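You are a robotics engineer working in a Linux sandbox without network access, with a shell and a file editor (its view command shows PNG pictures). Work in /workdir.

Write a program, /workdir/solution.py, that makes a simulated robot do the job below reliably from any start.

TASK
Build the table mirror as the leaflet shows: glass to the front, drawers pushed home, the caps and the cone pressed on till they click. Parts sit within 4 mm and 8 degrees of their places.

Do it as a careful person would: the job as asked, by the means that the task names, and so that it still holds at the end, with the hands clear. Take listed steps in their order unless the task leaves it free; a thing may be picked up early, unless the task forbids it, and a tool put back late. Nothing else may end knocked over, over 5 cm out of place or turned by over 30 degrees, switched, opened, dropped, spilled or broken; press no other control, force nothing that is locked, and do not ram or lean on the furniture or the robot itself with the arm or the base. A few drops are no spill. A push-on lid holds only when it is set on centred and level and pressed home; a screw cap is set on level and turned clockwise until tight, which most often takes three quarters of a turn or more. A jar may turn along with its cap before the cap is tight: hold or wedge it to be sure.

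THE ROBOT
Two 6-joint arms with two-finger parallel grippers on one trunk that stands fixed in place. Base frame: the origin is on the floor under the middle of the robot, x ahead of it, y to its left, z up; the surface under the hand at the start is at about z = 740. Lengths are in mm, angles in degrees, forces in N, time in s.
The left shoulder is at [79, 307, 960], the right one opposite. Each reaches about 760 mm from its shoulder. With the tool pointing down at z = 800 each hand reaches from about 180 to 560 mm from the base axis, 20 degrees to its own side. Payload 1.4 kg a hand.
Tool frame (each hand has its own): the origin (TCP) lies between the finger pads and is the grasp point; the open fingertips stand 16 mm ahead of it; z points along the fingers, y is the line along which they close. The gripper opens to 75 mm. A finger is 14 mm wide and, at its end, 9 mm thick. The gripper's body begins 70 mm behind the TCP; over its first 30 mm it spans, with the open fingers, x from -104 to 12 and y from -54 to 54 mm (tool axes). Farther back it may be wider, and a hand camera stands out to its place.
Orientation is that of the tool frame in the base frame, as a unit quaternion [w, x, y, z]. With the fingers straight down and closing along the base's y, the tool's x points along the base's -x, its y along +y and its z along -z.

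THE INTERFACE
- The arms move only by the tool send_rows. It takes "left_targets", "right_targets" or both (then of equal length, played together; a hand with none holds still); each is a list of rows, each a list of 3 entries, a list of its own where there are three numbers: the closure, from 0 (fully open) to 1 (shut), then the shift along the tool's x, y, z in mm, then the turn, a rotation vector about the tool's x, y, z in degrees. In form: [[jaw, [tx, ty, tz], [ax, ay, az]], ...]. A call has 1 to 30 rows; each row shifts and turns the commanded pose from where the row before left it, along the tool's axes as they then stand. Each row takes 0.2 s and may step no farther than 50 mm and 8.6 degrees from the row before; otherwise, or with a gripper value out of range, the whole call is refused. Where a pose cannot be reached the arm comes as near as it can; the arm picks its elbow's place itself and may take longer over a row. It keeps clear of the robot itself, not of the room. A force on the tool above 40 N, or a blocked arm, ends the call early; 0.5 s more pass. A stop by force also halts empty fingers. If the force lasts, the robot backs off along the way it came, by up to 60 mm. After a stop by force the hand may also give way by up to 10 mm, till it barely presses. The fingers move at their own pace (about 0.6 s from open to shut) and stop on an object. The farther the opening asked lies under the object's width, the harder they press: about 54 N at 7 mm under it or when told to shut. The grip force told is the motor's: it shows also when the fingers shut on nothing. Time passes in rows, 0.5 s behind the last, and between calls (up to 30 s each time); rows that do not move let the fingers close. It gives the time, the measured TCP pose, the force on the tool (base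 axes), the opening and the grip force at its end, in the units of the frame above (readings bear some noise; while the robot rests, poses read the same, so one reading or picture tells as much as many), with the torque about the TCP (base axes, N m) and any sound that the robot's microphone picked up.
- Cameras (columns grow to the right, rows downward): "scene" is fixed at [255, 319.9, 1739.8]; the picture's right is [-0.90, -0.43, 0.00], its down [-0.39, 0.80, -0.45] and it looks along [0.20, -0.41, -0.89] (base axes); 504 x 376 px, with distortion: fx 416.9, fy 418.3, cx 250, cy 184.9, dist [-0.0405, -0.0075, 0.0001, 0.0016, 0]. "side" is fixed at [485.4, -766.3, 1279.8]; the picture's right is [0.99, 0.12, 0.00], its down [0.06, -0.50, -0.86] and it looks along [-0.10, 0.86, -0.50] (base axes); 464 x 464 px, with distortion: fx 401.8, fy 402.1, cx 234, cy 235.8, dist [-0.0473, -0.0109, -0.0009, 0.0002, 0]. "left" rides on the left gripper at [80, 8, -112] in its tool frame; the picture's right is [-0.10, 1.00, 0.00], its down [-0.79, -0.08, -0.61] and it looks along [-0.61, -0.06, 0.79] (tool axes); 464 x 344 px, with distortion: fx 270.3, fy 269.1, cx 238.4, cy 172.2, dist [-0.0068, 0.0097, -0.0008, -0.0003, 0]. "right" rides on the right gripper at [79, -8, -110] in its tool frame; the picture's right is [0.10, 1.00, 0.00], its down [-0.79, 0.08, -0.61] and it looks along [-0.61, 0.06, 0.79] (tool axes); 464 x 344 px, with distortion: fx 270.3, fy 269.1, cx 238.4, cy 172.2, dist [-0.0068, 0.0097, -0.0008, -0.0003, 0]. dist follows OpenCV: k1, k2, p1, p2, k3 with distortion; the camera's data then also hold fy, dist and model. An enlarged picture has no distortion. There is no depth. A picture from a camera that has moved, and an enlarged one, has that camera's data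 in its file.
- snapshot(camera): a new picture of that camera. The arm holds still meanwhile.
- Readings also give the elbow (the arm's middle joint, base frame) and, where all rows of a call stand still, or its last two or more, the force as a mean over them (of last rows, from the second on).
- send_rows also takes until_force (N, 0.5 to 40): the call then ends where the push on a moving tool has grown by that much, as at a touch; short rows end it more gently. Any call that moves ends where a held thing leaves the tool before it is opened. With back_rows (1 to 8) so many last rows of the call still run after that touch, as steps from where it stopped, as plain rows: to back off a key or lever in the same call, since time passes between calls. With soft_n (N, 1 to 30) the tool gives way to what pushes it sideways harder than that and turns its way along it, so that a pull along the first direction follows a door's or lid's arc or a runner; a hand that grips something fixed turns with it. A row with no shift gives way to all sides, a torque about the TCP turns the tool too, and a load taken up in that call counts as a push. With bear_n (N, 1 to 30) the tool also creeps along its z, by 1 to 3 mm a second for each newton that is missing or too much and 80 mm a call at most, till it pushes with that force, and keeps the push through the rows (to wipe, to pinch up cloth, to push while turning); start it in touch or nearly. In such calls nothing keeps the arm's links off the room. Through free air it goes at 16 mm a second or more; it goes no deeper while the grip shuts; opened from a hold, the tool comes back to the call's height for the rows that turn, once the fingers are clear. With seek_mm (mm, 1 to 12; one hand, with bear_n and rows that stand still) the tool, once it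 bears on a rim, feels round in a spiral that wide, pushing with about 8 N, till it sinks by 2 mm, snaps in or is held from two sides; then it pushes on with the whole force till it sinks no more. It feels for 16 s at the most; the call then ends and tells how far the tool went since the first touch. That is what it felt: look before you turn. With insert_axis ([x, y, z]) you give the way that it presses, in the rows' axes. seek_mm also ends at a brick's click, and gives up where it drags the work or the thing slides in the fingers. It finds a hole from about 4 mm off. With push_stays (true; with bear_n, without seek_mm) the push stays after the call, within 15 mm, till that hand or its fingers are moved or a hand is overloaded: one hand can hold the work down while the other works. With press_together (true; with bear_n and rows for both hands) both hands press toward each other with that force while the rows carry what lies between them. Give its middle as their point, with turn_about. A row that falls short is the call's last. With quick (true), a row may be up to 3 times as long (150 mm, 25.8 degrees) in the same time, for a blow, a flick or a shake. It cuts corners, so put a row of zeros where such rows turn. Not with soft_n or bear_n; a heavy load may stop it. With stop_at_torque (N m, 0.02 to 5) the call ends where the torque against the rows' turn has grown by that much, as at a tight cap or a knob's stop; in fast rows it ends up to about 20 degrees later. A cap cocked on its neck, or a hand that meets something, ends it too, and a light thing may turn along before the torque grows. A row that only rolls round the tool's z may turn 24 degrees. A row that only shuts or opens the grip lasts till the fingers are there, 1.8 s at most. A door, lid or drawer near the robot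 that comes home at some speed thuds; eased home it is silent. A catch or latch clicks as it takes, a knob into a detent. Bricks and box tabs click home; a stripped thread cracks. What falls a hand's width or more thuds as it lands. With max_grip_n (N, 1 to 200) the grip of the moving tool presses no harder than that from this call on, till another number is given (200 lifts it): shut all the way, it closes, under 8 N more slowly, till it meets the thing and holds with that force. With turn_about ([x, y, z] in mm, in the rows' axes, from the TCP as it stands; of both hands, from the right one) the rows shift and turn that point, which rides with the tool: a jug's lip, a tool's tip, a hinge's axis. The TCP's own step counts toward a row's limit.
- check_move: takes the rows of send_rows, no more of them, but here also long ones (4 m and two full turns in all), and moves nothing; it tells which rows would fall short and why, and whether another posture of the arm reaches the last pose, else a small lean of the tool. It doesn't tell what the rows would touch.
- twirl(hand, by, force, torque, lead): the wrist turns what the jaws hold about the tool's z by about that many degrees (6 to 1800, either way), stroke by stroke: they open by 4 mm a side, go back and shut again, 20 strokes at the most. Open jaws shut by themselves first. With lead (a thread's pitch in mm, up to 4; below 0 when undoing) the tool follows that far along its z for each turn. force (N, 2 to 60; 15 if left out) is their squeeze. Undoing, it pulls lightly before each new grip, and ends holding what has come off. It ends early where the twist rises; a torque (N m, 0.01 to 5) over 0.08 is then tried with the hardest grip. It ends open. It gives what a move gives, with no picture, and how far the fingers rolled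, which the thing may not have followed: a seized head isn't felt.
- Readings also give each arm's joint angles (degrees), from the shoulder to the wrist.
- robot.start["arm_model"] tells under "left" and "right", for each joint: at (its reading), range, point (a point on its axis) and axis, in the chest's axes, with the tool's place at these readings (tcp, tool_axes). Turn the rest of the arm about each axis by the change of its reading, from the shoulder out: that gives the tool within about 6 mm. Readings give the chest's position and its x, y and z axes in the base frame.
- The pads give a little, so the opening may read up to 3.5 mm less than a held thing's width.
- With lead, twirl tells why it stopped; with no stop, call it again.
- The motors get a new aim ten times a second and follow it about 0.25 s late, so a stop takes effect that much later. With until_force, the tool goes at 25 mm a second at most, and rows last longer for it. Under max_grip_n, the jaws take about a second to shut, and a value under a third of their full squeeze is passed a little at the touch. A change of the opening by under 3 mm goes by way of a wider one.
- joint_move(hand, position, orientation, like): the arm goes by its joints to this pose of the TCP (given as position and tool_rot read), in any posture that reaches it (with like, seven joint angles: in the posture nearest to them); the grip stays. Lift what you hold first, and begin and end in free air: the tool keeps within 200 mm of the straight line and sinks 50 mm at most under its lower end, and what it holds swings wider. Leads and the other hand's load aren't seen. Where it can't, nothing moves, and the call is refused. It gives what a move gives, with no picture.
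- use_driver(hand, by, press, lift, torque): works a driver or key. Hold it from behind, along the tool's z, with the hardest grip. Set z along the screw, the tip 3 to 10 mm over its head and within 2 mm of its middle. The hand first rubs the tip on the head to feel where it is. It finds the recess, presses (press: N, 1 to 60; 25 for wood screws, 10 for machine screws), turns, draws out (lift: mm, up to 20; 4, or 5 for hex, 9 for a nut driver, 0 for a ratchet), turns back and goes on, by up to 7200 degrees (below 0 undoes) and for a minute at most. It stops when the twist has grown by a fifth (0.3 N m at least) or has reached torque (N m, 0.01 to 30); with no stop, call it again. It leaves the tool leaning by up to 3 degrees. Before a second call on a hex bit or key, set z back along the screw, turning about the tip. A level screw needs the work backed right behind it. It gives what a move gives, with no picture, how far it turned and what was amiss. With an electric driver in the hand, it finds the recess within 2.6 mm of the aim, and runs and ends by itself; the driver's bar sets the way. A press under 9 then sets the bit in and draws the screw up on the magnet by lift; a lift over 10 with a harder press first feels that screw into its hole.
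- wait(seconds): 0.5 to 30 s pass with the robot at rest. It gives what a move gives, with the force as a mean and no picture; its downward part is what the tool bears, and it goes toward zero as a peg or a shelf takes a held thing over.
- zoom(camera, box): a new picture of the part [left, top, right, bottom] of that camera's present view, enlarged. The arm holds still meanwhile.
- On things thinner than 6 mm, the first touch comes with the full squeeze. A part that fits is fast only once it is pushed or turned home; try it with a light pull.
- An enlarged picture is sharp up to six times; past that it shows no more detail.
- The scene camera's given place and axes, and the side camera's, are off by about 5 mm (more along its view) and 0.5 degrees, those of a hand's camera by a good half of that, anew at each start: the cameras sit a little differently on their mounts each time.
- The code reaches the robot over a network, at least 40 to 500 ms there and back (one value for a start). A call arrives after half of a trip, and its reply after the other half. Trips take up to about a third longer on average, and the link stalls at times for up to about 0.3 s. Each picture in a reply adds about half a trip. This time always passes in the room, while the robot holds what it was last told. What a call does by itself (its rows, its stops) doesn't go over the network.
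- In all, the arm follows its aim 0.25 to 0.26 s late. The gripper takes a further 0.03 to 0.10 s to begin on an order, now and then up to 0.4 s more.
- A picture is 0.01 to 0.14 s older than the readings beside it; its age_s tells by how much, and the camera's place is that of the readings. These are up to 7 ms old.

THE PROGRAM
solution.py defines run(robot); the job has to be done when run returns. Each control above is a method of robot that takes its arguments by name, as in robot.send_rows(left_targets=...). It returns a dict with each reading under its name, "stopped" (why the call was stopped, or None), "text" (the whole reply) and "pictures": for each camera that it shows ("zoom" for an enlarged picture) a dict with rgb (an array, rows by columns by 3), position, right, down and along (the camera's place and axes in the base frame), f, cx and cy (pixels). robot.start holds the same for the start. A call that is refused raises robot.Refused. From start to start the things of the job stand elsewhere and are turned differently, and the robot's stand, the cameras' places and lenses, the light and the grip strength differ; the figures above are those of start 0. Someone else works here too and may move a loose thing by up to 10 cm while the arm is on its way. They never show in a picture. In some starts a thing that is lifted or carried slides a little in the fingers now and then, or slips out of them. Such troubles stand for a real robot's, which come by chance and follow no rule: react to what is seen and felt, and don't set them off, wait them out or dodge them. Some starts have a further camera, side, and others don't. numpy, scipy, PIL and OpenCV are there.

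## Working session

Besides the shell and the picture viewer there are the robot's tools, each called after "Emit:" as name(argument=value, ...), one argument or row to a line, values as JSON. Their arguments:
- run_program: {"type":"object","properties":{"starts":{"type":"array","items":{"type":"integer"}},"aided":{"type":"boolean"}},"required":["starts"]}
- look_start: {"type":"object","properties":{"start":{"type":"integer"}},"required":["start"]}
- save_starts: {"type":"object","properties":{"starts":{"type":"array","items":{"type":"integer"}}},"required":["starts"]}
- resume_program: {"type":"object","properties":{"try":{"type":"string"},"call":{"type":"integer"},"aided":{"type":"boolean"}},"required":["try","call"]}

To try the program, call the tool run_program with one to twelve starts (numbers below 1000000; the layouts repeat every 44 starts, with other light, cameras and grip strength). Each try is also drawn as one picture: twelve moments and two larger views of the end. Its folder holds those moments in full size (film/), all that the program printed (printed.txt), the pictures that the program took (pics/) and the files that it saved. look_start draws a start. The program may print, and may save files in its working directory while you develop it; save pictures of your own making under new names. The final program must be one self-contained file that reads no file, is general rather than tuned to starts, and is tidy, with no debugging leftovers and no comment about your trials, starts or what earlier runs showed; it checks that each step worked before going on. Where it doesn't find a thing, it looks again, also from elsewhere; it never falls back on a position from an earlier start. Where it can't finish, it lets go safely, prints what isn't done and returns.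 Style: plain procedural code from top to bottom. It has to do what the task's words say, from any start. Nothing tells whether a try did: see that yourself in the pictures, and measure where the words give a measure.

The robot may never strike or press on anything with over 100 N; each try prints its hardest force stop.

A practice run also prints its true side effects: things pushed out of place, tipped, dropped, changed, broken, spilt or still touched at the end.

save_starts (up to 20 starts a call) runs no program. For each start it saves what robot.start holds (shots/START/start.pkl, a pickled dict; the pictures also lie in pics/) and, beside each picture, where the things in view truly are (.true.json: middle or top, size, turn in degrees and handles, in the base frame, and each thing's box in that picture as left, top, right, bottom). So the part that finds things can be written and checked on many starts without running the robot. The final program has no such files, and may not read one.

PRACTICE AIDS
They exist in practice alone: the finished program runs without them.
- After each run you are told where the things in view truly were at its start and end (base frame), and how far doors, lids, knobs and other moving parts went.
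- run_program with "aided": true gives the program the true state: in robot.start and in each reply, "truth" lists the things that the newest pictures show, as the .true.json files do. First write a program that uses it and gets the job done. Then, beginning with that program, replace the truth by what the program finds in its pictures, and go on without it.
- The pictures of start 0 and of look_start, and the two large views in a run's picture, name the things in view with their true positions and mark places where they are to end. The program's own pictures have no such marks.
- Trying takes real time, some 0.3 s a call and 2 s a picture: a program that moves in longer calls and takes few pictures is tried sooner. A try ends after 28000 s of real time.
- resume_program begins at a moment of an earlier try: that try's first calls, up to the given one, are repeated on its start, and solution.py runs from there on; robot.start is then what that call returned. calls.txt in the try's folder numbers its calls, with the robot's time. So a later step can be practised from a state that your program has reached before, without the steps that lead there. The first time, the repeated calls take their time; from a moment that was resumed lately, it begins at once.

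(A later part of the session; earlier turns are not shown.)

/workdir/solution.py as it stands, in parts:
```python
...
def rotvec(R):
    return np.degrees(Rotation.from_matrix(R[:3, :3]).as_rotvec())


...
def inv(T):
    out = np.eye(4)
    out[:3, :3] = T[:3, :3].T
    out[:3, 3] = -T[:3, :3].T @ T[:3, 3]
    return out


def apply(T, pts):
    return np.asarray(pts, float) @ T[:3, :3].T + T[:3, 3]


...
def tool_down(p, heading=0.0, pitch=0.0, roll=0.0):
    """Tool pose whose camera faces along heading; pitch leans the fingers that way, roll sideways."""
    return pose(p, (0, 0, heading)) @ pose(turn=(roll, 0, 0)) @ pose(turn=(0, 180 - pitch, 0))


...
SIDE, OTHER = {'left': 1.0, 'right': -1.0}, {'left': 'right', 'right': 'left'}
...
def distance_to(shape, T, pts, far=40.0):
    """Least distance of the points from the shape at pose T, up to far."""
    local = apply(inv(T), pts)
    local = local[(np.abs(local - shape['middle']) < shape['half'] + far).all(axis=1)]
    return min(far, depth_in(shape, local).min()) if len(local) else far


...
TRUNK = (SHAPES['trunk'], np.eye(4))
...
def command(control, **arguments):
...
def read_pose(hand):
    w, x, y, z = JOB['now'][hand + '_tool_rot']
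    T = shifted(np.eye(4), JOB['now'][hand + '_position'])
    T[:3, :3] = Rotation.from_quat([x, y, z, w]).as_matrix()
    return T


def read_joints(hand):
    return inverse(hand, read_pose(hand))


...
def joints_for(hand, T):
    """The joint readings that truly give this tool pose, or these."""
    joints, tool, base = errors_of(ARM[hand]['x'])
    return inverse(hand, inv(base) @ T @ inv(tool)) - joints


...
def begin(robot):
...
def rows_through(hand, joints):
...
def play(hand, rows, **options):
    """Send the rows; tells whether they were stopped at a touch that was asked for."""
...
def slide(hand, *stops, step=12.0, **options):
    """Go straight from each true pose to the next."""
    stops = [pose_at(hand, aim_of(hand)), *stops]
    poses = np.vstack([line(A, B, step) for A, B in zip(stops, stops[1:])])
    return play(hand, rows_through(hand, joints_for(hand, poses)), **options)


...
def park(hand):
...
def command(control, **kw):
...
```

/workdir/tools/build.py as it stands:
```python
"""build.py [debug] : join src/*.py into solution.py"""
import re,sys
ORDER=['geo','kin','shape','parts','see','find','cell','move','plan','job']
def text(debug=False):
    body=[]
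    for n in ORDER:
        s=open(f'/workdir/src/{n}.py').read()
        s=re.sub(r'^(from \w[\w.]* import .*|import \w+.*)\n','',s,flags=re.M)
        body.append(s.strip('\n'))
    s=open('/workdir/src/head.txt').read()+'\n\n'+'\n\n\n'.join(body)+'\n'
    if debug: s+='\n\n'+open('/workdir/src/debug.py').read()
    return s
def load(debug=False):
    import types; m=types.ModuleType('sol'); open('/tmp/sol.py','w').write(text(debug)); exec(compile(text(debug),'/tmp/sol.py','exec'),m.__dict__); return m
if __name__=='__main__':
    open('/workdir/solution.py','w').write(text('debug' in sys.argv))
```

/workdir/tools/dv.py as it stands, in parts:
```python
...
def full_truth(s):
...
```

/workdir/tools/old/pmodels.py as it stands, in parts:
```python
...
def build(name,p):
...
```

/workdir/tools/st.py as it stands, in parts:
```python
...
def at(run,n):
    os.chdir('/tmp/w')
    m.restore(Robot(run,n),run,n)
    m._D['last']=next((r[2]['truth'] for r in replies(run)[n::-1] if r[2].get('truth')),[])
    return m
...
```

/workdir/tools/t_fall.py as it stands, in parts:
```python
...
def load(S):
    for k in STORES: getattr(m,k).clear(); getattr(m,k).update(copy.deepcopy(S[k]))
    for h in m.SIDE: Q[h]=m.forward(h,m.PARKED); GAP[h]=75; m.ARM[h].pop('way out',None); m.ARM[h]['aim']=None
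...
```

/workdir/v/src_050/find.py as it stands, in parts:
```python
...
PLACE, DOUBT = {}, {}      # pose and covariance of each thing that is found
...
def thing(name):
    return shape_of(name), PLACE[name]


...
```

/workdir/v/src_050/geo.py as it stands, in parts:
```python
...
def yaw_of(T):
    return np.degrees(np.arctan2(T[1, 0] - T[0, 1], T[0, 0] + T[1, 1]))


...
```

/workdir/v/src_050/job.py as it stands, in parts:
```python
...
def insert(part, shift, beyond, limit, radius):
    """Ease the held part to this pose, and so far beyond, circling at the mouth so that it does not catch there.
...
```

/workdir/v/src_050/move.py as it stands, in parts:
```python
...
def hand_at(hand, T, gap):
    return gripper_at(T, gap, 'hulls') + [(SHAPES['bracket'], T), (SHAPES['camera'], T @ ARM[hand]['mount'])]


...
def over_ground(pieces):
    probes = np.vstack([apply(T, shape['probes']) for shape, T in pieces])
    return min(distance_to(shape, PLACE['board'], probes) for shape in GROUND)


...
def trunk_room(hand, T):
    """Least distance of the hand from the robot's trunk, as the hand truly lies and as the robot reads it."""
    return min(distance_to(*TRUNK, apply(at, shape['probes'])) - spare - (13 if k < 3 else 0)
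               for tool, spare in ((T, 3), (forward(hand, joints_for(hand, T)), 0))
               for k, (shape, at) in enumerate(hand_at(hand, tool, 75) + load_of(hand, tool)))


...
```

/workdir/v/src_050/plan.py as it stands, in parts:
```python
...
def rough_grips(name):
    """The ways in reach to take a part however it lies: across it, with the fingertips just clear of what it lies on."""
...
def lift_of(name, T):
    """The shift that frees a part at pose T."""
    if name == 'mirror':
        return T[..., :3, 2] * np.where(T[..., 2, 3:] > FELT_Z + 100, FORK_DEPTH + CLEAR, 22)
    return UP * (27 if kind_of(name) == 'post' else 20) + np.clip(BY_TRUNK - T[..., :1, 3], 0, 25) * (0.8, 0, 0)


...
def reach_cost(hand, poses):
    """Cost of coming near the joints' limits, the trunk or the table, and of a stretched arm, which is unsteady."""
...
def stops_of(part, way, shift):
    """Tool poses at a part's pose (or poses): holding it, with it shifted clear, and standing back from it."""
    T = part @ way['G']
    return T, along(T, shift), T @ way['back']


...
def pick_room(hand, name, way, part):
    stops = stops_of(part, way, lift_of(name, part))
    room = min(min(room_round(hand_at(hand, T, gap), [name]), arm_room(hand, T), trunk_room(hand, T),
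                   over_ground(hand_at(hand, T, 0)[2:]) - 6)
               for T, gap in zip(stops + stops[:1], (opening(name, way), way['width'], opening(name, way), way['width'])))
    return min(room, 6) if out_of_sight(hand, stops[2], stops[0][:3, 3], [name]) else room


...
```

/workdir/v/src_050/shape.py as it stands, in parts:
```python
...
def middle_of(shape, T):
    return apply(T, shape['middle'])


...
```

Emit:
run_program(
  starts=[41,85,129,173,82,60],
  aided=true,
)

```text
start 41: the program ran to its end; ended at 1219 s after 623 calls; force stops 0; side effects: none; picture: runs/051_start41/film.png
truly, at the start (base frame, mm): cream drawer chest middle [415.0, -30.0, 785.0], turned 34.0 degrees; green mini drawer middle [263.0, 215.0, 765.0], turned -90.0 degrees; pink mini drawer middle [423.0, 235.0, 765.0], turned -117.0 degrees; purple mini drawer middle [263.0, 125.0, 765.0], turned -90.0 degrees; gold mirror post middle [345.0, -205.0, 805.0], turned -90.0 degrees; gold mirror post middle [345.0, -285.0, 805.0], turned -90.0 degrees; round pink mirror middle [435.0, -245.0, 812.0], turned -90.0 degrees; blue earring dish middle [179.0, -16.0, 754.0], turned 78.0 degrees; white post cap middle [245.0, -180.0, 759.0], turned -90.0 degrees; white post cap middle [257.0, -228.0, 759.0], turned -68.0 degrees; yellow ring cone middle [245.0, -300.0, 773.0], turned -90.0 degrees; wooden parts stand middle [390.0, -245.0, 781.0], turned -90.0 degrees; green felt board middle [335.0, -40.0, 744.0], turned -90.0 degrees; folded lilac t-shirt middle [369.0, -534.0, 769.0], turned -89.0 degrees; folded lilac t-shirt middle [386.0, -529.0, 749.0], turned -91.0 degrees; table mirror leaflet middle [668.0, -79.0, 873.0], turned -85.0 degrees
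truly, at the end (base frame, mm): cream drawer chest middle [313.0, 50.0, 785.0], turned -150.0 degrees; green mini drawer middle [368.0, -50.0, 765.0], turned -60.0 degrees; pink mini drawer middle [423.0, 235.0, 765.0], turned -117.0 degrees; purple mini drawer middle [228.0, 70.0, 776.0], turned -151.0 degrees; gold mirror post middle [345.0, -205.0, 805.0], turned -90.0 degrees; gold mirror post middle [345.0, -285.0, 805.0], turned -90.0 degrees; round pink mirror middle [435.0, -245.0, 812.0], turned -90.0 degrees; blue earring dish middle [456.0, 110.0, 756.0], turned 1.0 degrees; white post cap middle [245.0, -180.0, 759.0], turned -90.0 degrees; white post cap middle [257.0, -228.0, 759.0], turned -68.0 degrees; yellow ring cone middle [245.0, -300.0, 773.0], turned -90.0 degrees; folded lilac t-shirt middle [369.0, -534.0, 769.0], turned -89.0 degrees; wooden parts stand middle [390.0, -245.0, 781.0], turned -90.0 degrees; white washing basket middle [425.0, 440.0, 785.0], turned 180.0 degrees; folded lilac t-shirt middle [386.0, -529.0, 749.0], turned -91.0 degrees; lilac t-shirt middle [448.0, 448.0, 788.0]
Trouble: the chest cannot be put there as it lies in the fingers
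Trouble: the chest is not seen where it was
Trouble: the place for the purple drawer is not where it was
Trouble: the green drawer cannot be brought to its place
Trouble: the purple drawer cannot be reached to push it home
Trouble: the purple drawer cannot be reached to push it home
Trouble: the purple drawer cannot be reached to push it home
Trouble: the purple drawer cannot be reached to push it home
Trouble: the purple drawer cannot be reached to push it home
Trouble: the purple drawer cannot be reached to push it home
Trouble: the purple drawer cannot be reached to push it home
Trouble: the purple drawer cannot be reached to push it home
Not done: mirror, post 1, post 2, green drawer, pink drawer, purple drawer, dish, cone, cap 1, cap 2

start 85: the program ran to its end; ended at 191 s after 136 calls; force stops 0; side effects: none; picture: runs/051_start85/film.png
truly, at the start (base frame, mm): cream drawer chest middle [415.0, -30.0, 785.0], turned 34.0 degrees; green mini drawer middle [263.0, 215.0, 765.0], turned -90.0 degrees; pink mini drawer middle [423.0, 235.0, 765.0], turned -117.0 degrees; purple mini drawer middle [263.0, 125.0, 765.0], turned -90.0 degrees; gold mirror post middle [345.0, -205.0, 805.0], turned -90.0 degrees; gold mirror post middle [345.0, -285.0, 805.0], turned -90.0 degrees; round pink mirror middle [435.0, -245.0, 812.0], turned -90.0 degrees; blue earring dish middle [179.0, -16.0, 754.0], turned 78.0 degrees; white post cap middle [245.0, -180.0, 759.0], turned -90.0 degrees; white post cap middle [257.0, -228.0, 759.0], turned -68.0 degrees; yellow ring cone middle [245.0, -300.0, 773.0], turned -90.0 degrees; wooden parts stand middle [390.0, -245.0, 781.0], turned -90.0 degrees; green felt board middle [335.0,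 -40.0, 744.0], turned -90.0 degrees; folded lilac t-shirt middle [369.0, -534.0, 769.0], turned -89.0 degrees; folded lilac t-shirt middle [386.0, -529.0, 749.0], turned -91.0 degrees; table mirror leaflet middle [668.0, -79.0, 873.0], turned -85.0 degrees
truly, at the end (base frame, mm): cream drawer chest middle [429.0, -11.0, 785.0], turned -90.0 degrees; green mini drawer middle [263.0, 215.0, 765.0], turned -90.0 degrees; pink mini drawer middle [423.0, 235.0, 765.0], turned -117.0 degrees; purple mini drawer middle [263.0, 125.0, 765.0], turned -90.0 degrees; gold mirror post middle [345.0, -205.0, 805.0], turned -90.0 degrees; gold mirror post middle [345.0, -285.0, 805.0], turned -90.0 degrees; round pink mirror middle [435.0, -245.0, 812.0], turned -90.0 degrees; blue earring dish middle [179.0, -16.0, 754.0], turned 78.0 degrees; white post cap middle [245.0, -180.0, 759.0], turned -90.0 degrees; white post cap middle [257.0, -228.0, 759.0], turned -68.0 degrees; yellow ring cone middle [245.0, -300.0, 773.0], turned -90.0 degrees; folded lilac t-shirt middle [369.0, -534.0, 769.0], turned -89.0 degrees; wooden parts stand middle [390.0, -245.0, 781.0], turned -90.0 degrees; white washing basket middle [425.0, 440.0, 785.0], turned 180.0 degrees; lilac t-shirt middle [448.0, 448.0, 788.0]; folded lilac t-shirt middle [386.0, -529.0, 749.0], turned -91.0 degrees
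Trouble: the dish cannot be put by
Trouble: the dish cannot be put by
Trouble: the dish cannot be put by
Trouble: the dish cannot be put by
Trouble: the dish cannot be put by
Trouble: the dish cannot be put by
Trouble: the dish cannot be put by
Trouble: the dish cannot be put by
Trouble: the dish cannot be put by
Trouble: the dish cannot be put by
Trouble: the dish cannot be put by
Trouble: the dish cannot be put by
Not done: mirror, post 1, post 2, green drawer, pink drawer, purple drawer, dish, cone, cap 1, cap 2

start 129: the program ran to its end; ended at 143 s after 108 calls; force stops 0; side effects: none; picture: runs/051_start129/film.png
truly, at the start (base frame, mm): cream drawer chest middle [415.0, -30.0, 785.0], turned 34.0 degrees; green mini drawer middle [263.0, 215.0, 765.0], turned -90.0 degrees; pink mini drawer middle [423.0, 235.0, 765.0], turned -117.0 degrees; purple mini drawer middle [263.0, 125.0, 765.0], turned -90.0 degrees; gold mirror post middle [345.0, -205.0, 805.0], turned -90.0 degrees; gold mirror post middle [345.0, -285.0, 805.0], turned -90.0 degrees; round pink mirror middle [435.0, -245.0, 812.0], turned -90.0 degrees; blue earring dish middle [179.0, -16.0, 754.0], turned 78.0 degrees; white post cap middle [245.0, -180.0, 759.0], turned -90.0 degrees; white post cap middle [257.0, -228.0, 759.0], turned -68.0 degrees; yellow ring cone middle [245.0, -300.0, 773.0], turned -90.0 degrees; wooden parts stand middle [390.0, -245.0, 781.0], turned -90.0 degrees; green felt board middle [335.0, -40.0, 744.0], turned -90.0 degrees; folded lilac t-shirt middle [369.0, -534.0, 769.0], turned -89.0 degrees; folded lilac t-shirt middle [386.0, -529.0, 749.0], turned -91.0 degrees; table mirror leaflet middle [668.0, -78.0,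 873.0], turned -85.0 degrees
truly, at the end (base frame, mm): cream drawer chest middle [427.0, -41.0, 785.0], turned -90.0 degrees; green mini drawer middle [263.0, 215.0, 765.0], turned -90.0 degrees; pink mini drawer middle [423.0, 235.0, 765.0], turned -117.0 degrees; purple mini drawer middle [263.0, 125.0, 765.0], turned -90.0 degrees; gold mirror post middle [345.0, -205.0, 805.0], turned -90.0 degrees; gold mirror post middle [345.0, -285.0, 805.0], turned -90.0 degrees; round pink mirror middle [435.0, -245.0, 812.0], turned -90.0 degrees; blue earring dish middle [179.0, -16.0, 754.0], turned 78.0 degrees; white post cap middle [245.0, -180.0, 759.0], turned -90.0 degrees; white post cap middle [257.0, -228.0, 759.0], turned -68.0 degrees; yellow ring cone middle [245.0, -300.0, 773.0], turned -90.0 degrees; folded lilac t-shirt middle [369.0, -534.0, 769.0], turned -89.0 degrees; wooden parts stand middle [390.0, -245.0, 781.0], turned -90.0 degrees; white washing basket middle [425.0, 440.0, 785.0], turned -180.0 degrees; folded lilac t-shirt middle [386.0, -529.0, 749.0], turned -91.0 degrees; lilac t-shirt middle [447.0, 448.0, 788.0]
Trouble: the dish cannot be put by
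Trouble: the dish cannot be put by
Trouble: the dish cannot be put by
Trouble: the dish cannot be put by
Trouble: the dish cannot be put by
Trouble: the dish cannot be put by
Trouble: the dish cannot be put by
Trouble: the dish cannot be put by
Trouble: the dish cannot be put by
Trouble: the dish cannot be put by
Trouble: the dish cannot be put by
Trouble: the dish cannot be put by
Not done: mirror, post 1, post 2, green drawer, pink drawer, purple drawer, dish, cone, cap 1, cap 2

start 173: the program ran to its end; ended at 169 s after 137 calls; force stops 0; side effects: none; picture: runs/051_start173/film.png
truly, at the start (base frame, mm): cream drawer chest middle [415.0, -30.0, 785.0], turned 34.0 degrees; green mini drawer middle [263.0, 215.0, 765.0], turned -90.0 degrees; pink mini drawer middle [423.0, 235.0, 765.0], turned -117.0 degrees; purple mini drawer middle [263.0, 125.0, 765.0], turned -90.0 degrees; gold mirror post middle [345.0, -205.0, 805.0], turned -90.0 degrees; gold mirror post middle [345.0, -285.0, 805.0], turned -90.0 degrees; round pink mirror middle [435.0, -245.0, 812.0], turned -90.0 degrees; blue earring dish middle [179.0, -16.0, 754.0], turned 78.0 degrees; white post cap middle [245.0, -180.0, 759.0], turned -90.0 degrees; white post cap middle [257.0, -228.0, 759.0], turned -68.0 degrees; yellow ring cone middle [245.0, -300.0, 773.0], turned -90.0 degrees; wooden parts stand middle [390.0, -245.0, 781.0], turned -90.0 degrees; green felt board middle [335.0, -40.0, 744.0], turned -90.0 degrees; folded lilac t-shirt middle [369.0, -534.0, 769.0], turned -89.0 degrees; folded lilac t-shirt middle [386.0, -529.0, 749.0], turned -91.0 degrees; table mirror leaflet middle [668.0, -79.0, 873.0], turned -85.0 degrees
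truly, at the end (base frame, mm): cream drawer chest middle [426.0, -42.0, 785.0], turned -90.0 degrees; green mini drawer middle [263.0, 215.0, 765.0], turned -90.0 degrees; pink mini drawer middle [423.0, 235.0, 765.0], turned -117.0 degrees; purple mini drawer middle [263.0, 125.0, 765.0], turned -90.0 degrees; gold mirror post middle [345.0, -205.0, 805.0], turned -90.0 degrees; gold mirror post middle [345.0, -285.0, 805.0], turned -90.0 degrees; round pink mirror middle [435.0, -245.0, 812.0], turned -90.0 degrees; blue earring dish middle [179.0, -16.0, 754.0], turned 78.0 degrees; white post cap middle [245.0, -180.0, 759.0], turned -90.0 degrees; white post cap middle [257.0, -228.0, 759.0], turned -68.0 degrees; yellow ring cone middle [245.0, -300.0, 773.0], turned -90.0 degrees; folded lilac t-shirt middle [369.0, -534.0, 769.0], turned -89.0 degrees; wooden parts stand middle [390.0, -245.0, 781.0], turned -90.0 degrees; white washing basket middle [425.0, 440.0, 785.0], turned 180.0 degrees; folded lilac t-shirt middle [386.0, -529.0, 749.0], turned -91.0 degrees; lilac t-shirt middle [448.0, 448.0, 788.0]
Trouble: the dish cannot be put by
Trouble: the dish cannot be put by
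Trouble: the dish cannot be put by
Trouble: the dish cannot be put by
Trouble: the dish cannot be put by
Trouble: the dish cannot be put by
Trouble: the dish cannot be put by
Trouble: the dish cannot be put by
Trouble: the dish cannot be put by
Trouble: the dish cannot be put by
Trouble: the dish cannot be put by
Trouble: the dish cannot be put by
Not done: mirror, post 1, post 2, green drawer, pink drawer, purple drawer, dish, cone, cap 1, cap 2

start 82: the program ran to its end; ended at 846 s after 495 calls; force stops 0; side effects: none; picture: runs/051_start82/film.png
truly, at the start (base frame, mm): cream drawer chest middle [404.0, -2.0, 785.0], turned 151.0 degrees; green mini drawer middle [306.0, 266.0, 765.0], turned -90.0 degrees; pink mini drawer middle [453.0, 266.0, 765.0], turned -90.0 degrees; purple mini drawer middle [306.0, 176.0, 765.0], turned -90.0 degrees; gold mirror post middle [388.0, -154.0, 805.0], turned -90.0 degrees; gold mirror post middle [388.0, -234.0, 805.0], turned -90.0 degrees; round pink mirror middle [478.0, -194.0, 812.0], turned -90.0 degrees; blue earring dish middle [211.0, 209.0, 752.0], turned -158.0 degrees; white post cap middle [288.0, -129.0, 759.0], turned -90.0 degrees; white post cap middle [288.0, -189.0, 759.0], turned -90.0 degrees; yellow ring cone middle [288.0, -249.0, 773.0], turned -90.0 degrees; green felt board middle [378.0, 11.0, 744.0], turned -90.0 degrees; wooden parts stand middle [433.0, -194.0, 781.0], turned -90.0 degrees; folded lilac t-shirt middle [419.0, -484.0, 769.0], turned -89.0 degrees; folded lilac t-shirt middle [436.0, -479.0, 749.0], turned -91.0 degrees; table mirror leaflet middle [682.0, -50.0, 873.0], turned -91.0 degrees
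truly, at the end (base frame, mm): cream drawer chest middle [460.0, 30.0, 785.0], turned -90.0 degrees; green mini drawer middle [453.0, 93.0, 777.0], turned -90.0 degrees; pink mini drawer middle [453.0, 30.0, 777.0], turned -89.0 degrees; purple mini drawer middle [453.0, -34.0, 777.0], turned -91.0 degrees; gold mirror post middle [486.0, 104.0, 853.0], turned -90.0 degrees; gold mirror post middle [486.0, -44.0, 853.0], turned -90.0 degrees; round pink mirror middle [486.0, 31.0, 885.0], turned -90.0 degrees; blue earring dish middle [441.0, 70.0, 808.0], turned 82.0 degrees; white post cap middle [486.0, -44.0, 910.0], turned -75.0 degrees; white post cap middle [486.0, 104.0, 910.0], turned -45.0 degrees; yellow ring cone middle [438.0, -20.0, 825.0], turned -165.0 degrees; folded lilac t-shirt middle [419.0, -484.0, 769.0], turned -89.0 degrees; folded lilac t-shirt middle [436.0, -479.0, 749.0], turned -91.0 degrees; wooden parts stand middle [433.0, -194.0, 781.0], turned -90.0 degrees; white washing basket middle [475.0, 490.0, 785.0], turned 180.0 degrees; lilac t-shirt middle [498.0, 498.0, 788.0]
The mirror is built.

start 60: the program ran to its end; ended at 1182 s after 576 calls; force stops 0; side effects: none; picture: runs/051_start60/film.png
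truly, at the start (base frame, mm): cream drawer chest middle [307.0, 34.0, 785.0], turned 1.0 degrees; green mini drawer middle [242.0, 265.0, 765.0], turned -90.0 degrees; pink mini drawer middle [389.0, 264.0, 765.0], turned -90.0 degrees; purple mini drawer middle [237.0, 162.0, 765.0], turned 19.0 degrees; gold mirror post middle [322.0, -156.0, 805.0], turned -90.0 degrees; gold mirror post middle [322.0, -236.0, 805.0], turned -90.0 degrees; round pink mirror middle [412.0, -196.0, 812.0], turned -90.0 degrees; blue earring dish middle [462.0, -41.0, 756.0], turned -94.0 degrees; white post cap middle [223.0, -130.0, 759.0], turned -90.0 degrees; white post cap middle [222.0, -190.0, 759.0], turned -90.0 degrees; yellow ring cone middle [222.0, -250.0, 773.0], turned -90.0 degrees; wooden parts stand middle [367.0, -196.0, 781.0], turned -90.0 degrees; green felt board middle [313.0, 9.0, 744.0], turned -90.0 degrees; table mirror leaflet middle [633.0, 14.0, 873.0], turned -82.0 degrees; folded lilac t-shirt middle [369.0, -484.0, 769.0], turned -89.0 degrees; folded lilac t-shirt middle [386.0, -479.0, 749.0], turned -91.0 degrees
truly, at the end (base frame, mm): cream drawer chest middle [349.0, 61.0, 785.0], turned -130.0 degrees; green mini drawer middle [385.0, 114.0, 777.0], turned -130.0 degrees; pink mini drawer middle [344.0, 65.0, 777.0], turned -130.0 degrees; purple mini drawer middle [302.0, 16.0, 777.0], turned -130.0 degrees; gold mirror post middle [321.0, -13.0, 853.0], turned -130.0 degrees; gold mirror post middle [417.0, 101.0, 854.0], turned -130.0 degrees; round pink mirror middle [368.0, 43.0, 885.0], turned -130.0 degrees; blue earring dish middle [359.0, 103.0, 808.0], turned -120.0 degrees; white post cap middle [321.0, -13.0, 910.0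], turned 109.0 degrees; white post cap middle [417.0, 101.0, 910.0], turned 110.0 degrees; yellow ring cone middle [300.0, 37.0, 825.0], turned -84.0 degrees; folded lilac t-shirt middle [369.0, -484.0, 769.0], turned -89.0 degrees; folded lilac t-shirt middle [386.0, -479.0, 749.0], turned -91.0 degrees; wooden parts stand middle [367.0, -196.0, 781.0], turned -90.0 degrees; white washing basket middle [425.0, 490.0, 785.0], turned -180.0 degrees; lilac t-shirt middle [447.0, 498.0, 788.0]
Trouble: the chest is not seen where it was
Trouble: the green drawer faces the other way
Trouble: the green drawer cannot be reached to push it home
The mirror is built.
```

```bash
cd /workdir; export OMP_NUM_THREADS=1; grep -v "^\[[0-9]*\]   [lr] " runs/051_start85/debug.txt | grep -E "SEEK dish|TAKE|TROUBLE|STOCK" | head -8 | cut -c1-220; cat > /tmp/r.py <<'E'
import sys; sys.path.insert(0,'/workdir/tools')
from st import *
np.set_printoptions(precision=1,suppress=True,linewidth=200)
for run,n in (('051_start85',135),('051_start129',107),('051_start173',136),('051_start41',None)):
    if n is None:
        n=int([l for l in open(f'/workdir/runs/{run}/debug.txt') if 'TAKE dish' in l][0].split(']')[0][1:])
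    m=at(run,n); print(run,'dish',m.middle_of(*m.thing('dish')),m.PLACE['dish'][:3,2].round(2).tolist(),'board',m.PLACE['board'][:3,3],m.yaw_of(m.PLACE['board']),'chest',m.PLACE['chest'][:3,3])
    ways=m.rough_grips('dish'); part=m.PLACE['dish']
    for w in ways:
        T=part@w['G']; st=m.stops_of(part,w,m.lift_of('dish',part))
        head=round(m.yaw_of(T@np.diag([-1,1,-1,1.])))
        if abs(head)>12: continue
        for h in m.SIDE:
            print(' ',h,'head',head,'pitch',w['pitch'],'tcp',T[:3,3],'cost',np.round(m.reach_cost(h,st),1),'room',round(m.pick_room(h,'dish',w,part),1),np.array([m.trunk_room(h,X) for X in st]),round(m.over_ground(m.hand_at(h,T,0)[2:]),1))
E
timeout 300 python3 /tmp/r.py; python3 - <<'E'
import pickle,sys,numpy as np
sys.path.insert(0,'/workdir/tools')
from dv import *
a,b=pickle.load(open('/tmp/base.pkl','rb')) if 0 else None,None
E
ls -la /tmp/base.pkl /tmp/new.pkl; wc -l /tmp/new.txt
```

```text
[11] SEEK dish 1 0.70(0.80,0.82,35) 0.13(0.33,0.11,26) 0.13(0.39,0.05,32) 0.10(0.32,0.04,44) 0.08(0.27,0.00,44) at [176.9 -19.9 752.2] up [-0.3  0.   0.9] t20 true [([179.0, -16.0, 754.0], 19)]
[11] STOCK missing [] chest est [414.9 -33.4 782.7] y34.0 t0.7 true [415.0, -30.0, 785.0] y34.0 t0
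[32] TAKE chest right pitch 24 w 22.4 cost 0.6 t=60
[52] TROUBLE the dish cannot be put by
[64] STOCK missing [] chest est [428.1 -13.8 785. ] y-89.7 t0.0 true [429.0, -11.0, 785.0] y-90.0 t0
[64] TROUBLE the dish cannot be put by
[70] STOCK missing [] chest est [428.1 -13.8 785. ] y-89.7 t0.0 true [429.0, -11.0, 785.0] y-90.0 t0
[70] TROUBLE the dish cannot be put by
051_start85 dish [176.8 -19.3 751.9] [-0.3, -0.01, 0.95] board [334.1 -42.4 747.9] -89.91195256342776 chest [428.1 -13.8 748. ]
  left head 0 pitch -32 tcp [178.1 -19.3 767. ] cost 1.0 room 2.5 [ 2.5  5.6 13.5] 21.3
  right head 0 pitch -32 tcp [178.1 -19.3 767. ] cost 1.0 room 2.5 [ 2.5  5.6 13.5] 21.3
  left head 0 pitch -24 tcp [177.7 -19.3 766.3] cost 3.1 room 0.1 [0.1 7.8 8.6] 37.7
  right head 0 pitch -24 tcp [177.7 -19.3 766.3] cost 3.1 room 0.1 [0.1 7.8 8.6] 37.7
051_start129 dish [176.8 -14.3 751.7] [-0.3, 0.03, 0.95] board [334.4 -38.5 746. ] -90.00766716429919 chest [426.4 -40.3 748. ]
  left head -1 pitch -32 tcp [178.1 -14.2 766.3] cost 1.0 room 2.4 [ 2.4  5.4 13.5] 21.2
  right head -1 pitch -32 tcp [178.1 -14.2 766.3] cost 1.0 room 2.0 [ 2.   5.4 13.5] 21.2
  left head 0 pitch -24 tcp [177.7 -14.2 765.3] cost 3.1 room 0.0 [0.  7.9 8.6] 37.4
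  right head 0 pitch -24 tcp [177.7 -14.2 765.3] cost 3.1 room 0.0 [0.  7.9 8.6] 37.4
051_start173 dish [176.9 -21.5 754.2] [-0.17, -0.03, 0.99] board [333.  -46.  747.8] -89.91015542271857 chest [425.6 -47.6 748. ]
  left head 0 pitch -32 tcp [178.3 -21.6 768.4] cost 0.9 room 1.0 [ 1.   5.8 13.8] 21.5
  right head 0 pitch -32 tcp [178.3 -21.6 768.4] cost 0.9 room 1.0 [ 1.   5.8 13.7] 21.5
  left head 0 pitch -24 tcp [177.9 -21.6 767. ] cost 2.9 room 0.1 [0.1 6.9 8.9] 37.4
  right head 0 pitch -24 tcp [177.9 -21.6 767. ] cost 2.9 room 0.1 [0.1 6.9 8.9] 37.4
051_start41 dish [179.5 -23.5 752.2] [-0.23, 0.02, 0.97] board [337.4 -48.3 746.2] -90.04573300963023 chest [425.9 -19.9 748. ]
  left head 0 pitch -32 tcp [180.8 -23.4 766.5] cost 0.3 room 3.4 [ 3.4  5.9 16.3] 21.6
  right head 0 pitch -32 tcp [180.8 -23.4 766.5] cost 1.0 room 1.1 [ 1.1  5.1 12.9] 21.6
  left head 0 pitch -24 tcp [180.4 -23.4 765.4] cost 1.7 room 2.6 [ 2.6  8.5 11.4] 37.7
  right head 0 pitch -24 tcp [180.4 -23.4 765.4] cost 3.1 room -0.7 [-0.7  5.5  8.2] 37.7
  left head 0 pitch -16 tcp [180.  -23.4 763.7] cost 4.4 room 0.7 [0.7 9.5 6.4] 40.0
  right head 0 pitch -16 tcp [180.  -23.4 763.7] cost inf room -2.8 [-2.8  5.9  3.1] 40.0
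-rw-r--r-- 1 agent agent 229549 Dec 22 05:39 /tmp/new.pkl
108 /tmp/new.txtls: cannot access '/tmp/base.pkl': No such file or directory
```

```bash
cd /workdir; grep -v "^\[[0-9]*\]   [lr] " runs/051_start41/debug.txt | grep -E "SEEK dish|TAKE|TROUBLE|PUT_DOWN|SET_CHEST|PUSH_HOME|BRING|WENT|STUCK|MUCH|EXAMINE" | head -90 | cut -c1-200
```

```text
[11] SEEK dish 1 0.91(0.95,0.95,18) 0.13(0.38,0.06,22) 0.12(0.35,0.04,27) at [179.6 -23.4 752.2] up [-0.2  0.   1. ] t13 true [([179.0, -16.0, 754.0], 19)]
[32] SET_CHEST t=59
[32] TAKE chest right pitch 12 w 22.4 cost 0.6 t=59
[40] PUT_DOWN t=70
[43]    held chest slid MUCH [ 0.6 -0.2  1.2  0.2 -3.2 -0.3] est [424.6 -46.2 855.5] y-89.4 t4.4 true [425.0, -39.0, 856.0] y-89.0 t4
[43] TROUBLE the chest cannot be put there as it lies in the fingers
[53] PUT_DOWN t=104
[55]    held chest slid MUCH [ 0.5 -0.2  0.7  0.1 -2.9 -0.4] est [ 144.8 -396.3  989.4] y-121.1 t5.3 true [146.0, -390.0, 986.0] y-121.0 t4
[67] SET_CHEST t=134
[67] TAKE chest left pitch 12 w 22.4 cost 1.5 t=135
[70] TROUBLE the chest is not seen where it was
[78] SET_CHEST t=154
[78] TAKE chest left pitch 12 w 22.4 cost 0.8 t=155
[86] PUT_DOWN t=167
[97] TAKE dish left pitch -24 w 44.18902160278375 cost 10.1 t=190
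[100]    dish moved MUCH [ 0.3 -0.1  1.9  0.6 -4.2  0. ] inchest [   4.6 -243.6   -1.5] r[ 13.3 -14.4  89.5] err [-0.4 -1.   0. ] ttilt 19
[105] PUT_DOWN t=204
[114] EXAMINE dish t=225
[120] SEEK dish 2 0.62(0.92,0.54,292) 0.64(0.91,0.57,386) 0.31(0.45,0.57,282) 0.22(0.33,0.54,366) 0.31(0.45,0.57,283) 0.27(0.39,0.54,277) 0.16(0.23,0.56,366) 0.15(0.21,0.56,335) 0.19(0.27,0.58,287) 0.
[120] TAKE dish left pitch 22 w 44.2 cost 2.9 t=240
[128] PUT_DOWN t=251
[140] TAKE chest left pitch 12 w 22.4 cost 25.3 t=271
[148] PUT_DOWN t=284
[159] BRING purple drawer t=315
[159] TAKE purple drawer left pitch 0 w 58 cost 17.8 t=319
[174]    chest moved MUCH [-4.8 -4.   0.   0.   0.  -0.6] est [368.1 -35.  785. ] y-140.6 t0.0 true [371.0, -24.0, 785.0] y-140.0 t0
[174]    held purple drawer slid MUCH [  0.2   0.   -3.6  -0.1 -12.4   0.3] inchest [  57.9 -146.8   19.2] r[12.2 -0.   0.4] err [-5.4  1.1  1. ] ttilt 16
[178]    chest moved MUCH [-2.6  3.3  0.   0.   0.   1.6] est [365.6 -31.7 785. ] y-139.1 t0.0 true [371.0, -24.0, 785.0] y-140.0 t0
[182] TROUBLE the place for the purple drawer is not where it was
[192] SET_CHEST t=379
[192] PUT_DOWN t=382
[194]    held purple drawer slid MUCH [-0.4 -0.2  3.8  0.1 -3.6 -0.1] inchest [  24.4 -194.2   65.7] r[ 3.7  1.8 49.9] err [-0.7  0.4  0.3] ttilt 4
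[203]    purple drawer moved MUCH [-0.9  0.5  2.2 -0.  -0.2 -0.1] inchest [  33.  -202.9    0.4] r[ 0.1  0.  49.9] err [-0.1 -0.3  0.5] ttilt 0
[203] TAKE chest right pitch 12 w 22.4 cost 7.0 t=404
[208]    chest moved MUCH [0.8 2.1 0.  0.  0.  0. ] est [373.1 -29.9 785. ] y-140.0 t0.0 true [371.0, -24.0, 785.0] y-140.0 t0
[213] PUT_DOWN t=422
[224] BRING green drawer t=447
[224] TAKE green drawer left pitch -12 w 58 cost 2.1 t=452
[233] PUT_DOWN t=470
[244]    green drawer moved MUCH [-1.2 -1.7  2.2  0.  -0.   0. ] inchest [ -44.5 -257.5    0.4] r[-0.1 -0.  59.8] err [-0.1  1.3  0.4] ttilt 0
[244] TROUBLE the green drawer cannot be brought to its place
[254] SET_CHEST t=504
[254] TAKE chest left pitch 12 w 22.4 cost 30.1 t=510
[262] PUT_DOWN t=524
[273] BRING purple drawer t=553
[273] TAKE purple drawer right pitch 0 w 58 cost 12.4 t=556
[284] PUT_DOWN t=575
[295] TAKE purple drawer right pitch 6 w 58 cost 10.5 t=594
[319]    chest moved MUCH [-2.1  0.6  0.   0.   0.  -1. ] est [385.2 -33.8 785. ] y-120.8 t0.0 true [384.0, -25.0, 785.0] y-120.0 t0
[327] WENT_IN purple drawer []
[332] PUSH_HOME purple drawer t=650
[332] TROUBLE the purple drawer cannot be reached to push it home
[342] SET_CHEST t=660
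[342] TAKE dish left pitch 22 w 44.2 cost 3.5 t=665
[352] PUT_DOWN t=678
[363]    dish moved MUCH [ 3.8  0.1  1.4  0.1 -0.   0. ] inchest [143.2 -37.7  -0.3] r[ -0.1   0.  -14.8] err [ 0.5  0.7 -0.4] ttilt 0
[363] TAKE chest left pitch 12 w 22.4 cost 9.3 t=696
[371] PUT_DOWN t=708
[373]    held chest slid MUCH [ 0.8 -0.1  1.3 -0.1 -3.4  0.4] est [364.8  40.8 850.4] y-140.6 t3.5 true [363.0, 47.0, 850.0] y-140.0 t4
[382] PUSH_HOME purple drawer t=731
[382] TROUBLE the purple drawer cannot be reached to push it home
[392] SET_CHEST t=743
[392] TAKE dish right pitch 12 w 44.2 cost 0.9 t=746
[400] PUT_DOWN t=758
[411] TAKE chest left pitch 0 w 22.4 cost 9.9 t=777
[420] PUT_DOWN t=791
[431] PUSH_HOME purple drawer t=812
[431] TROUBLE the purple drawer cannot be reached to push it home
[441] SET_CHEST t=825
[441] TAKE green drawer right pitch 30 w 3 cost 15.0 t=826
[444]    green drawer moved MUCH [ 1.4  0.4 -2.8  0.3  0.2  0.3] inchest [ -20.3 -212.7   -2.3] r[-0.2  0.4 60.3] err [-2.6  1.  -2.2] ttilt 0
[450] PUT_DOWN t=838
[461] PUSH_HOME purple drawer t=857
[461] TROUBLE the purple drawer cannot be reached to push it home
[473] SET_CHEST t=876
[473] TAKE dish right pitch 22 w 44.2 cost 2.2 t=881
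[481] PUT_DOWN t=895
[495] TAKE chest right pitch 12 w 22.4 cost 19.9 t=916
[503] PUT_DOWN t=927
[514] PUSH_HOME purple drawer t=948
[514] TROUBLE the purple drawer cannot be reached to push it home
[525] SET_CHEST t=962
[525] TAKE chest right pitch 12 w 22.4 cost 19.5 t=967
[534] PUT_DOWN t=984
[545] PUSH_HOME purple drawer t=1007
[545] TROUBLE the purple drawer cannot be reached to push it home
[556] SET_CHEST t=1022
[556] TAKE chest left pitch 0 w 22.4 cost 21.8 t=1027
[564] PUT_DOWN t=1042
[575] PUSH_HOME purple drawer t=1060
```

```bash
cd /workdir; python3 - <<'E'
import sys; sys.path.insert(0,'tools')
import build
s=build.text()+'''

def run(robot):
    begin(robot)
    for hand in SIDE: park(hand)
    for hand,pitch,head,z in (('right',-32,0,766),('left',-32,0,766),('right',-24,0,766),('right',-10,0,766),('right',0,-60,766),('right',-32,0,830)):
        now=read_pose(hand)
        def ok(x):
            stops=[tool_down((330,-16,900),head,pitch),tool_down((330,-16,z),head,pitch),tool_down((x,-16,z),head,pitch)]
            rows=[];last=now
            for T in stops:
                rows.append([0.15,(inv(last)@T)[:3,3].tolist(),rotvec(inv(last)@T).tolist()]); last=T
            r=robot.check_move(**{hand+'_targets':rows})
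            return r['text']
        lo,hi=140,300
        first=ok(hi)
        for _ in range(8):
            x=(lo+hi)/2; t=ok(x)
            if 'meet' in t or 'short' in t and t!=first: lo=x; bad=t
            else: hi=x
        T=tool_down((hi,-16,z),head,pitch)
        print(hand,pitch,head,z,'limit x',round(hi,1),[round(distance_to(*TRUNK,apply(at,sh['probes'])),1) for sh,at in hand_at(hand,T,64)])
    print(first[:300]); print(bad[:400])
'''
open('solution.py','w').write(s)
E
```

```text
(no output)
```

Emit:
run_program(
  starts=[41],
  aided=true,
)

```text
start 41: the program ran to its end; ended at 33 s after 59 calls; force stops 0; side effects: none; picture: runs/052_start41/film.png
truly, at the start (base frame, mm): cream drawer chest middle [415.0, -30.0, 785.0], turned 34.0 degrees; green mini drawer middle [263.0, 215.0, 765.0], turned -90.0 degrees; pink mini drawer middle [423.0, 235.0, 765.0], turned -117.0 degrees; purple mini drawer middle [263.0, 125.0, 765.0], turned -90.0 degrees; gold mirror post middle [345.0, -205.0, 805.0], turned -90.0 degrees; gold mirror post middle [345.0, -285.0, 805.0], turned -90.0 degrees; round pink mirror middle [435.0, -245.0, 812.0], turned -90.0 degrees; blue earring dish middle [179.0, -16.0, 754.0], turned 78.0 degrees; white post cap middle [245.0, -180.0, 759.0], turned -90.0 degrees; white post cap middle [257.0, -228.0, 759.0], turned -68.0 degrees; yellow ring cone middle [245.0, -300.0, 773.0], turned -90.0 degrees; wooden parts stand middle [390.0, -245.0, 781.0], turned -90.0 degrees; green felt board middle [335.0, -40.0, 744.0], turned -90.0 degrees; folded lilac t-shirt middle [369.0, -534.0, 769.0], turned -89.0 degrees; folded lilac t-shirt middle [386.0, -529.0, 749.0], turned -91.0 degrees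; table mirror leaflet middle [668.0, -79.0, 873.0], turned -85.0 degrees
truly, at the end (base frame, mm): cream drawer chest middle [415.0, -30.0, 785.0], turned 34.0 degrees; green mini drawer middle [263.0, 215.0, 765.0], turned -90.0 degrees; pink mini drawer middle [423.0, 235.0, 765.0], turned -117.0 degrees; purple mini drawer middle [263.0, 125.0, 765.0], turned -90.0 degrees; gold mirror post middle [345.0, -205.0, 805.0], turned -90.0 degrees; gold mirror post middle [345.0, -285.0, 805.0], turned -90.0 degrees; round pink mirror middle [435.0, -245.0, 812.0], turned -90.0 degrees; blue earring dish middle [179.0, -16.0, 754.0], turned 78.0 degrees; white post cap middle [245.0, -180.0, 759.0], turned -90.0 degrees; white post cap middle [257.0, -228.0, 759.0], turned -68.0 degrees; yellow ring cone middle [245.0, -300.0, 773.0], turned -90.0 degrees; folded lilac t-shirt middle [369.0, -534.0, 769.0], turned -89.0 degrees; wooden parts stand middle [390.0, -245.0, 781.0], turned -90.0 degrees; white washing basket middle [425.0, 440.0, 785.0], turned 180.0 degrees; lilac t-shirt middle [448.0, 448.0, 788.0]; folded lilac t-shirt middle [386.0, -529.0, 749.0], turned -91.0 degrees
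right -32 0 766 limit x 155.0 [np.float64(3.3), np.float64(3.3), np.float64(23.4), np.float64(27.9), 40.0]
left -32 0 766 limit x 155.0 [np.float64(3.3), np.float64(3.3), np.float64(23.4), np.float64(27.9), 40.0]
right -24 0 766 limit x 159.4 [np.float64(3.3), np.float64(3.3), np.float64(18.8), np.float64(27.0), np.float64(38.4)]
right -10 0 766 limit x 165.0 [np.float64(1.4), np.float64(1.4), np.float64(7.9), np.float64(24.8), np.float64(24.8)]
right 0 -60 766 limit x 220.0 [40.0, np.float64(8.6), np.float64(8.7), np.float64(26.0), np.float64(10.7)]
right -32 0 830 limit x 178.1 [np.float64(4.2), np.float64(4.2), 40.0, 40.0, 40.0]
right hand would fall short: row 1, 2 (row 1: joint 4 at its end (1 is at the shoulder); short by 69.0 mm and 8.0 degrees; another posture of the arm reaches the last pose)
right hand would fall short: row 1, 2 (row 1: joint 4 at its end (1 is at the shoulder); short by 69.0 mm and 8.0 degrees; no clear posture reaches the last pose from here; it does with the tool turned by [0.0, -15.0, 0.0] degrees about the base axes)
```

```bash
cd /workdir; python3 - <<'E'
import sys; sys.path.insert(0,'tools')
import build
s=build.text()+'''

def run(robot):
    begin(robot)
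    for hand in SIDE: park(hand)
    for hand,pitch,head,z in (('right',-32,0,780),('right',-10,0,775),('left',-28,0,780)):
        goal=joints_for(hand,tool_down((260,-16,900),head,pitch))
        play(hand,rows_through(hand,np.linspace(read_joints(hand),goal,30)[1:]))
        slide(hand,tool_down((230,-16,z),head,pitch))
        slide(hand,tool_down((195,-16,z),head,pitch))
        for x in range(186,150,-3):
            T=tool_down((x,-16,z),head,pitch)
            r=command('send_rows',**{hand+'_targets':rows_through(hand,[joints_for(hand,T)])},until_force=10)
            if r['stopped'] or 'would meet' in r['text'] or 'short' in r['text']: break
        print(hand,pitch,x,r['stopped'],'meet' in r['text'],read_pose(hand)[:3,3].round(1),[round(float(distance_to(*TRUNK,apply(at,sh['probes']))),1) for sh,at in hand_at(hand,T,75)],r['text'][:160])
        slide(hand,tool_down((230,-16,z),head,pitch),tool_down((260,-16,900),head,pitch))
        park(hand)
'''
open('solution.py','w').write(s)
import numpy as np
from dv import full_truth
print([(s,int(full_truth(s)['board'][0,3])) for s in range(28)])
E
```

```text
[(0, 472), (1, 389), (2, 480), (3, 378), (4, 425), (5, 385), (6, 435), (7, 417), (8, 425), (9, 413), (10, 485), (11, 531), (12, 535), (13, 373), (14, 488), (15, 436), (16, 313), (17, 464), (18, 467), (19, 385), (20, 435), (21, 339), (22, 334), (23, 378), (24, 400), (25, 363), (26, 488), (27, 491)]
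```

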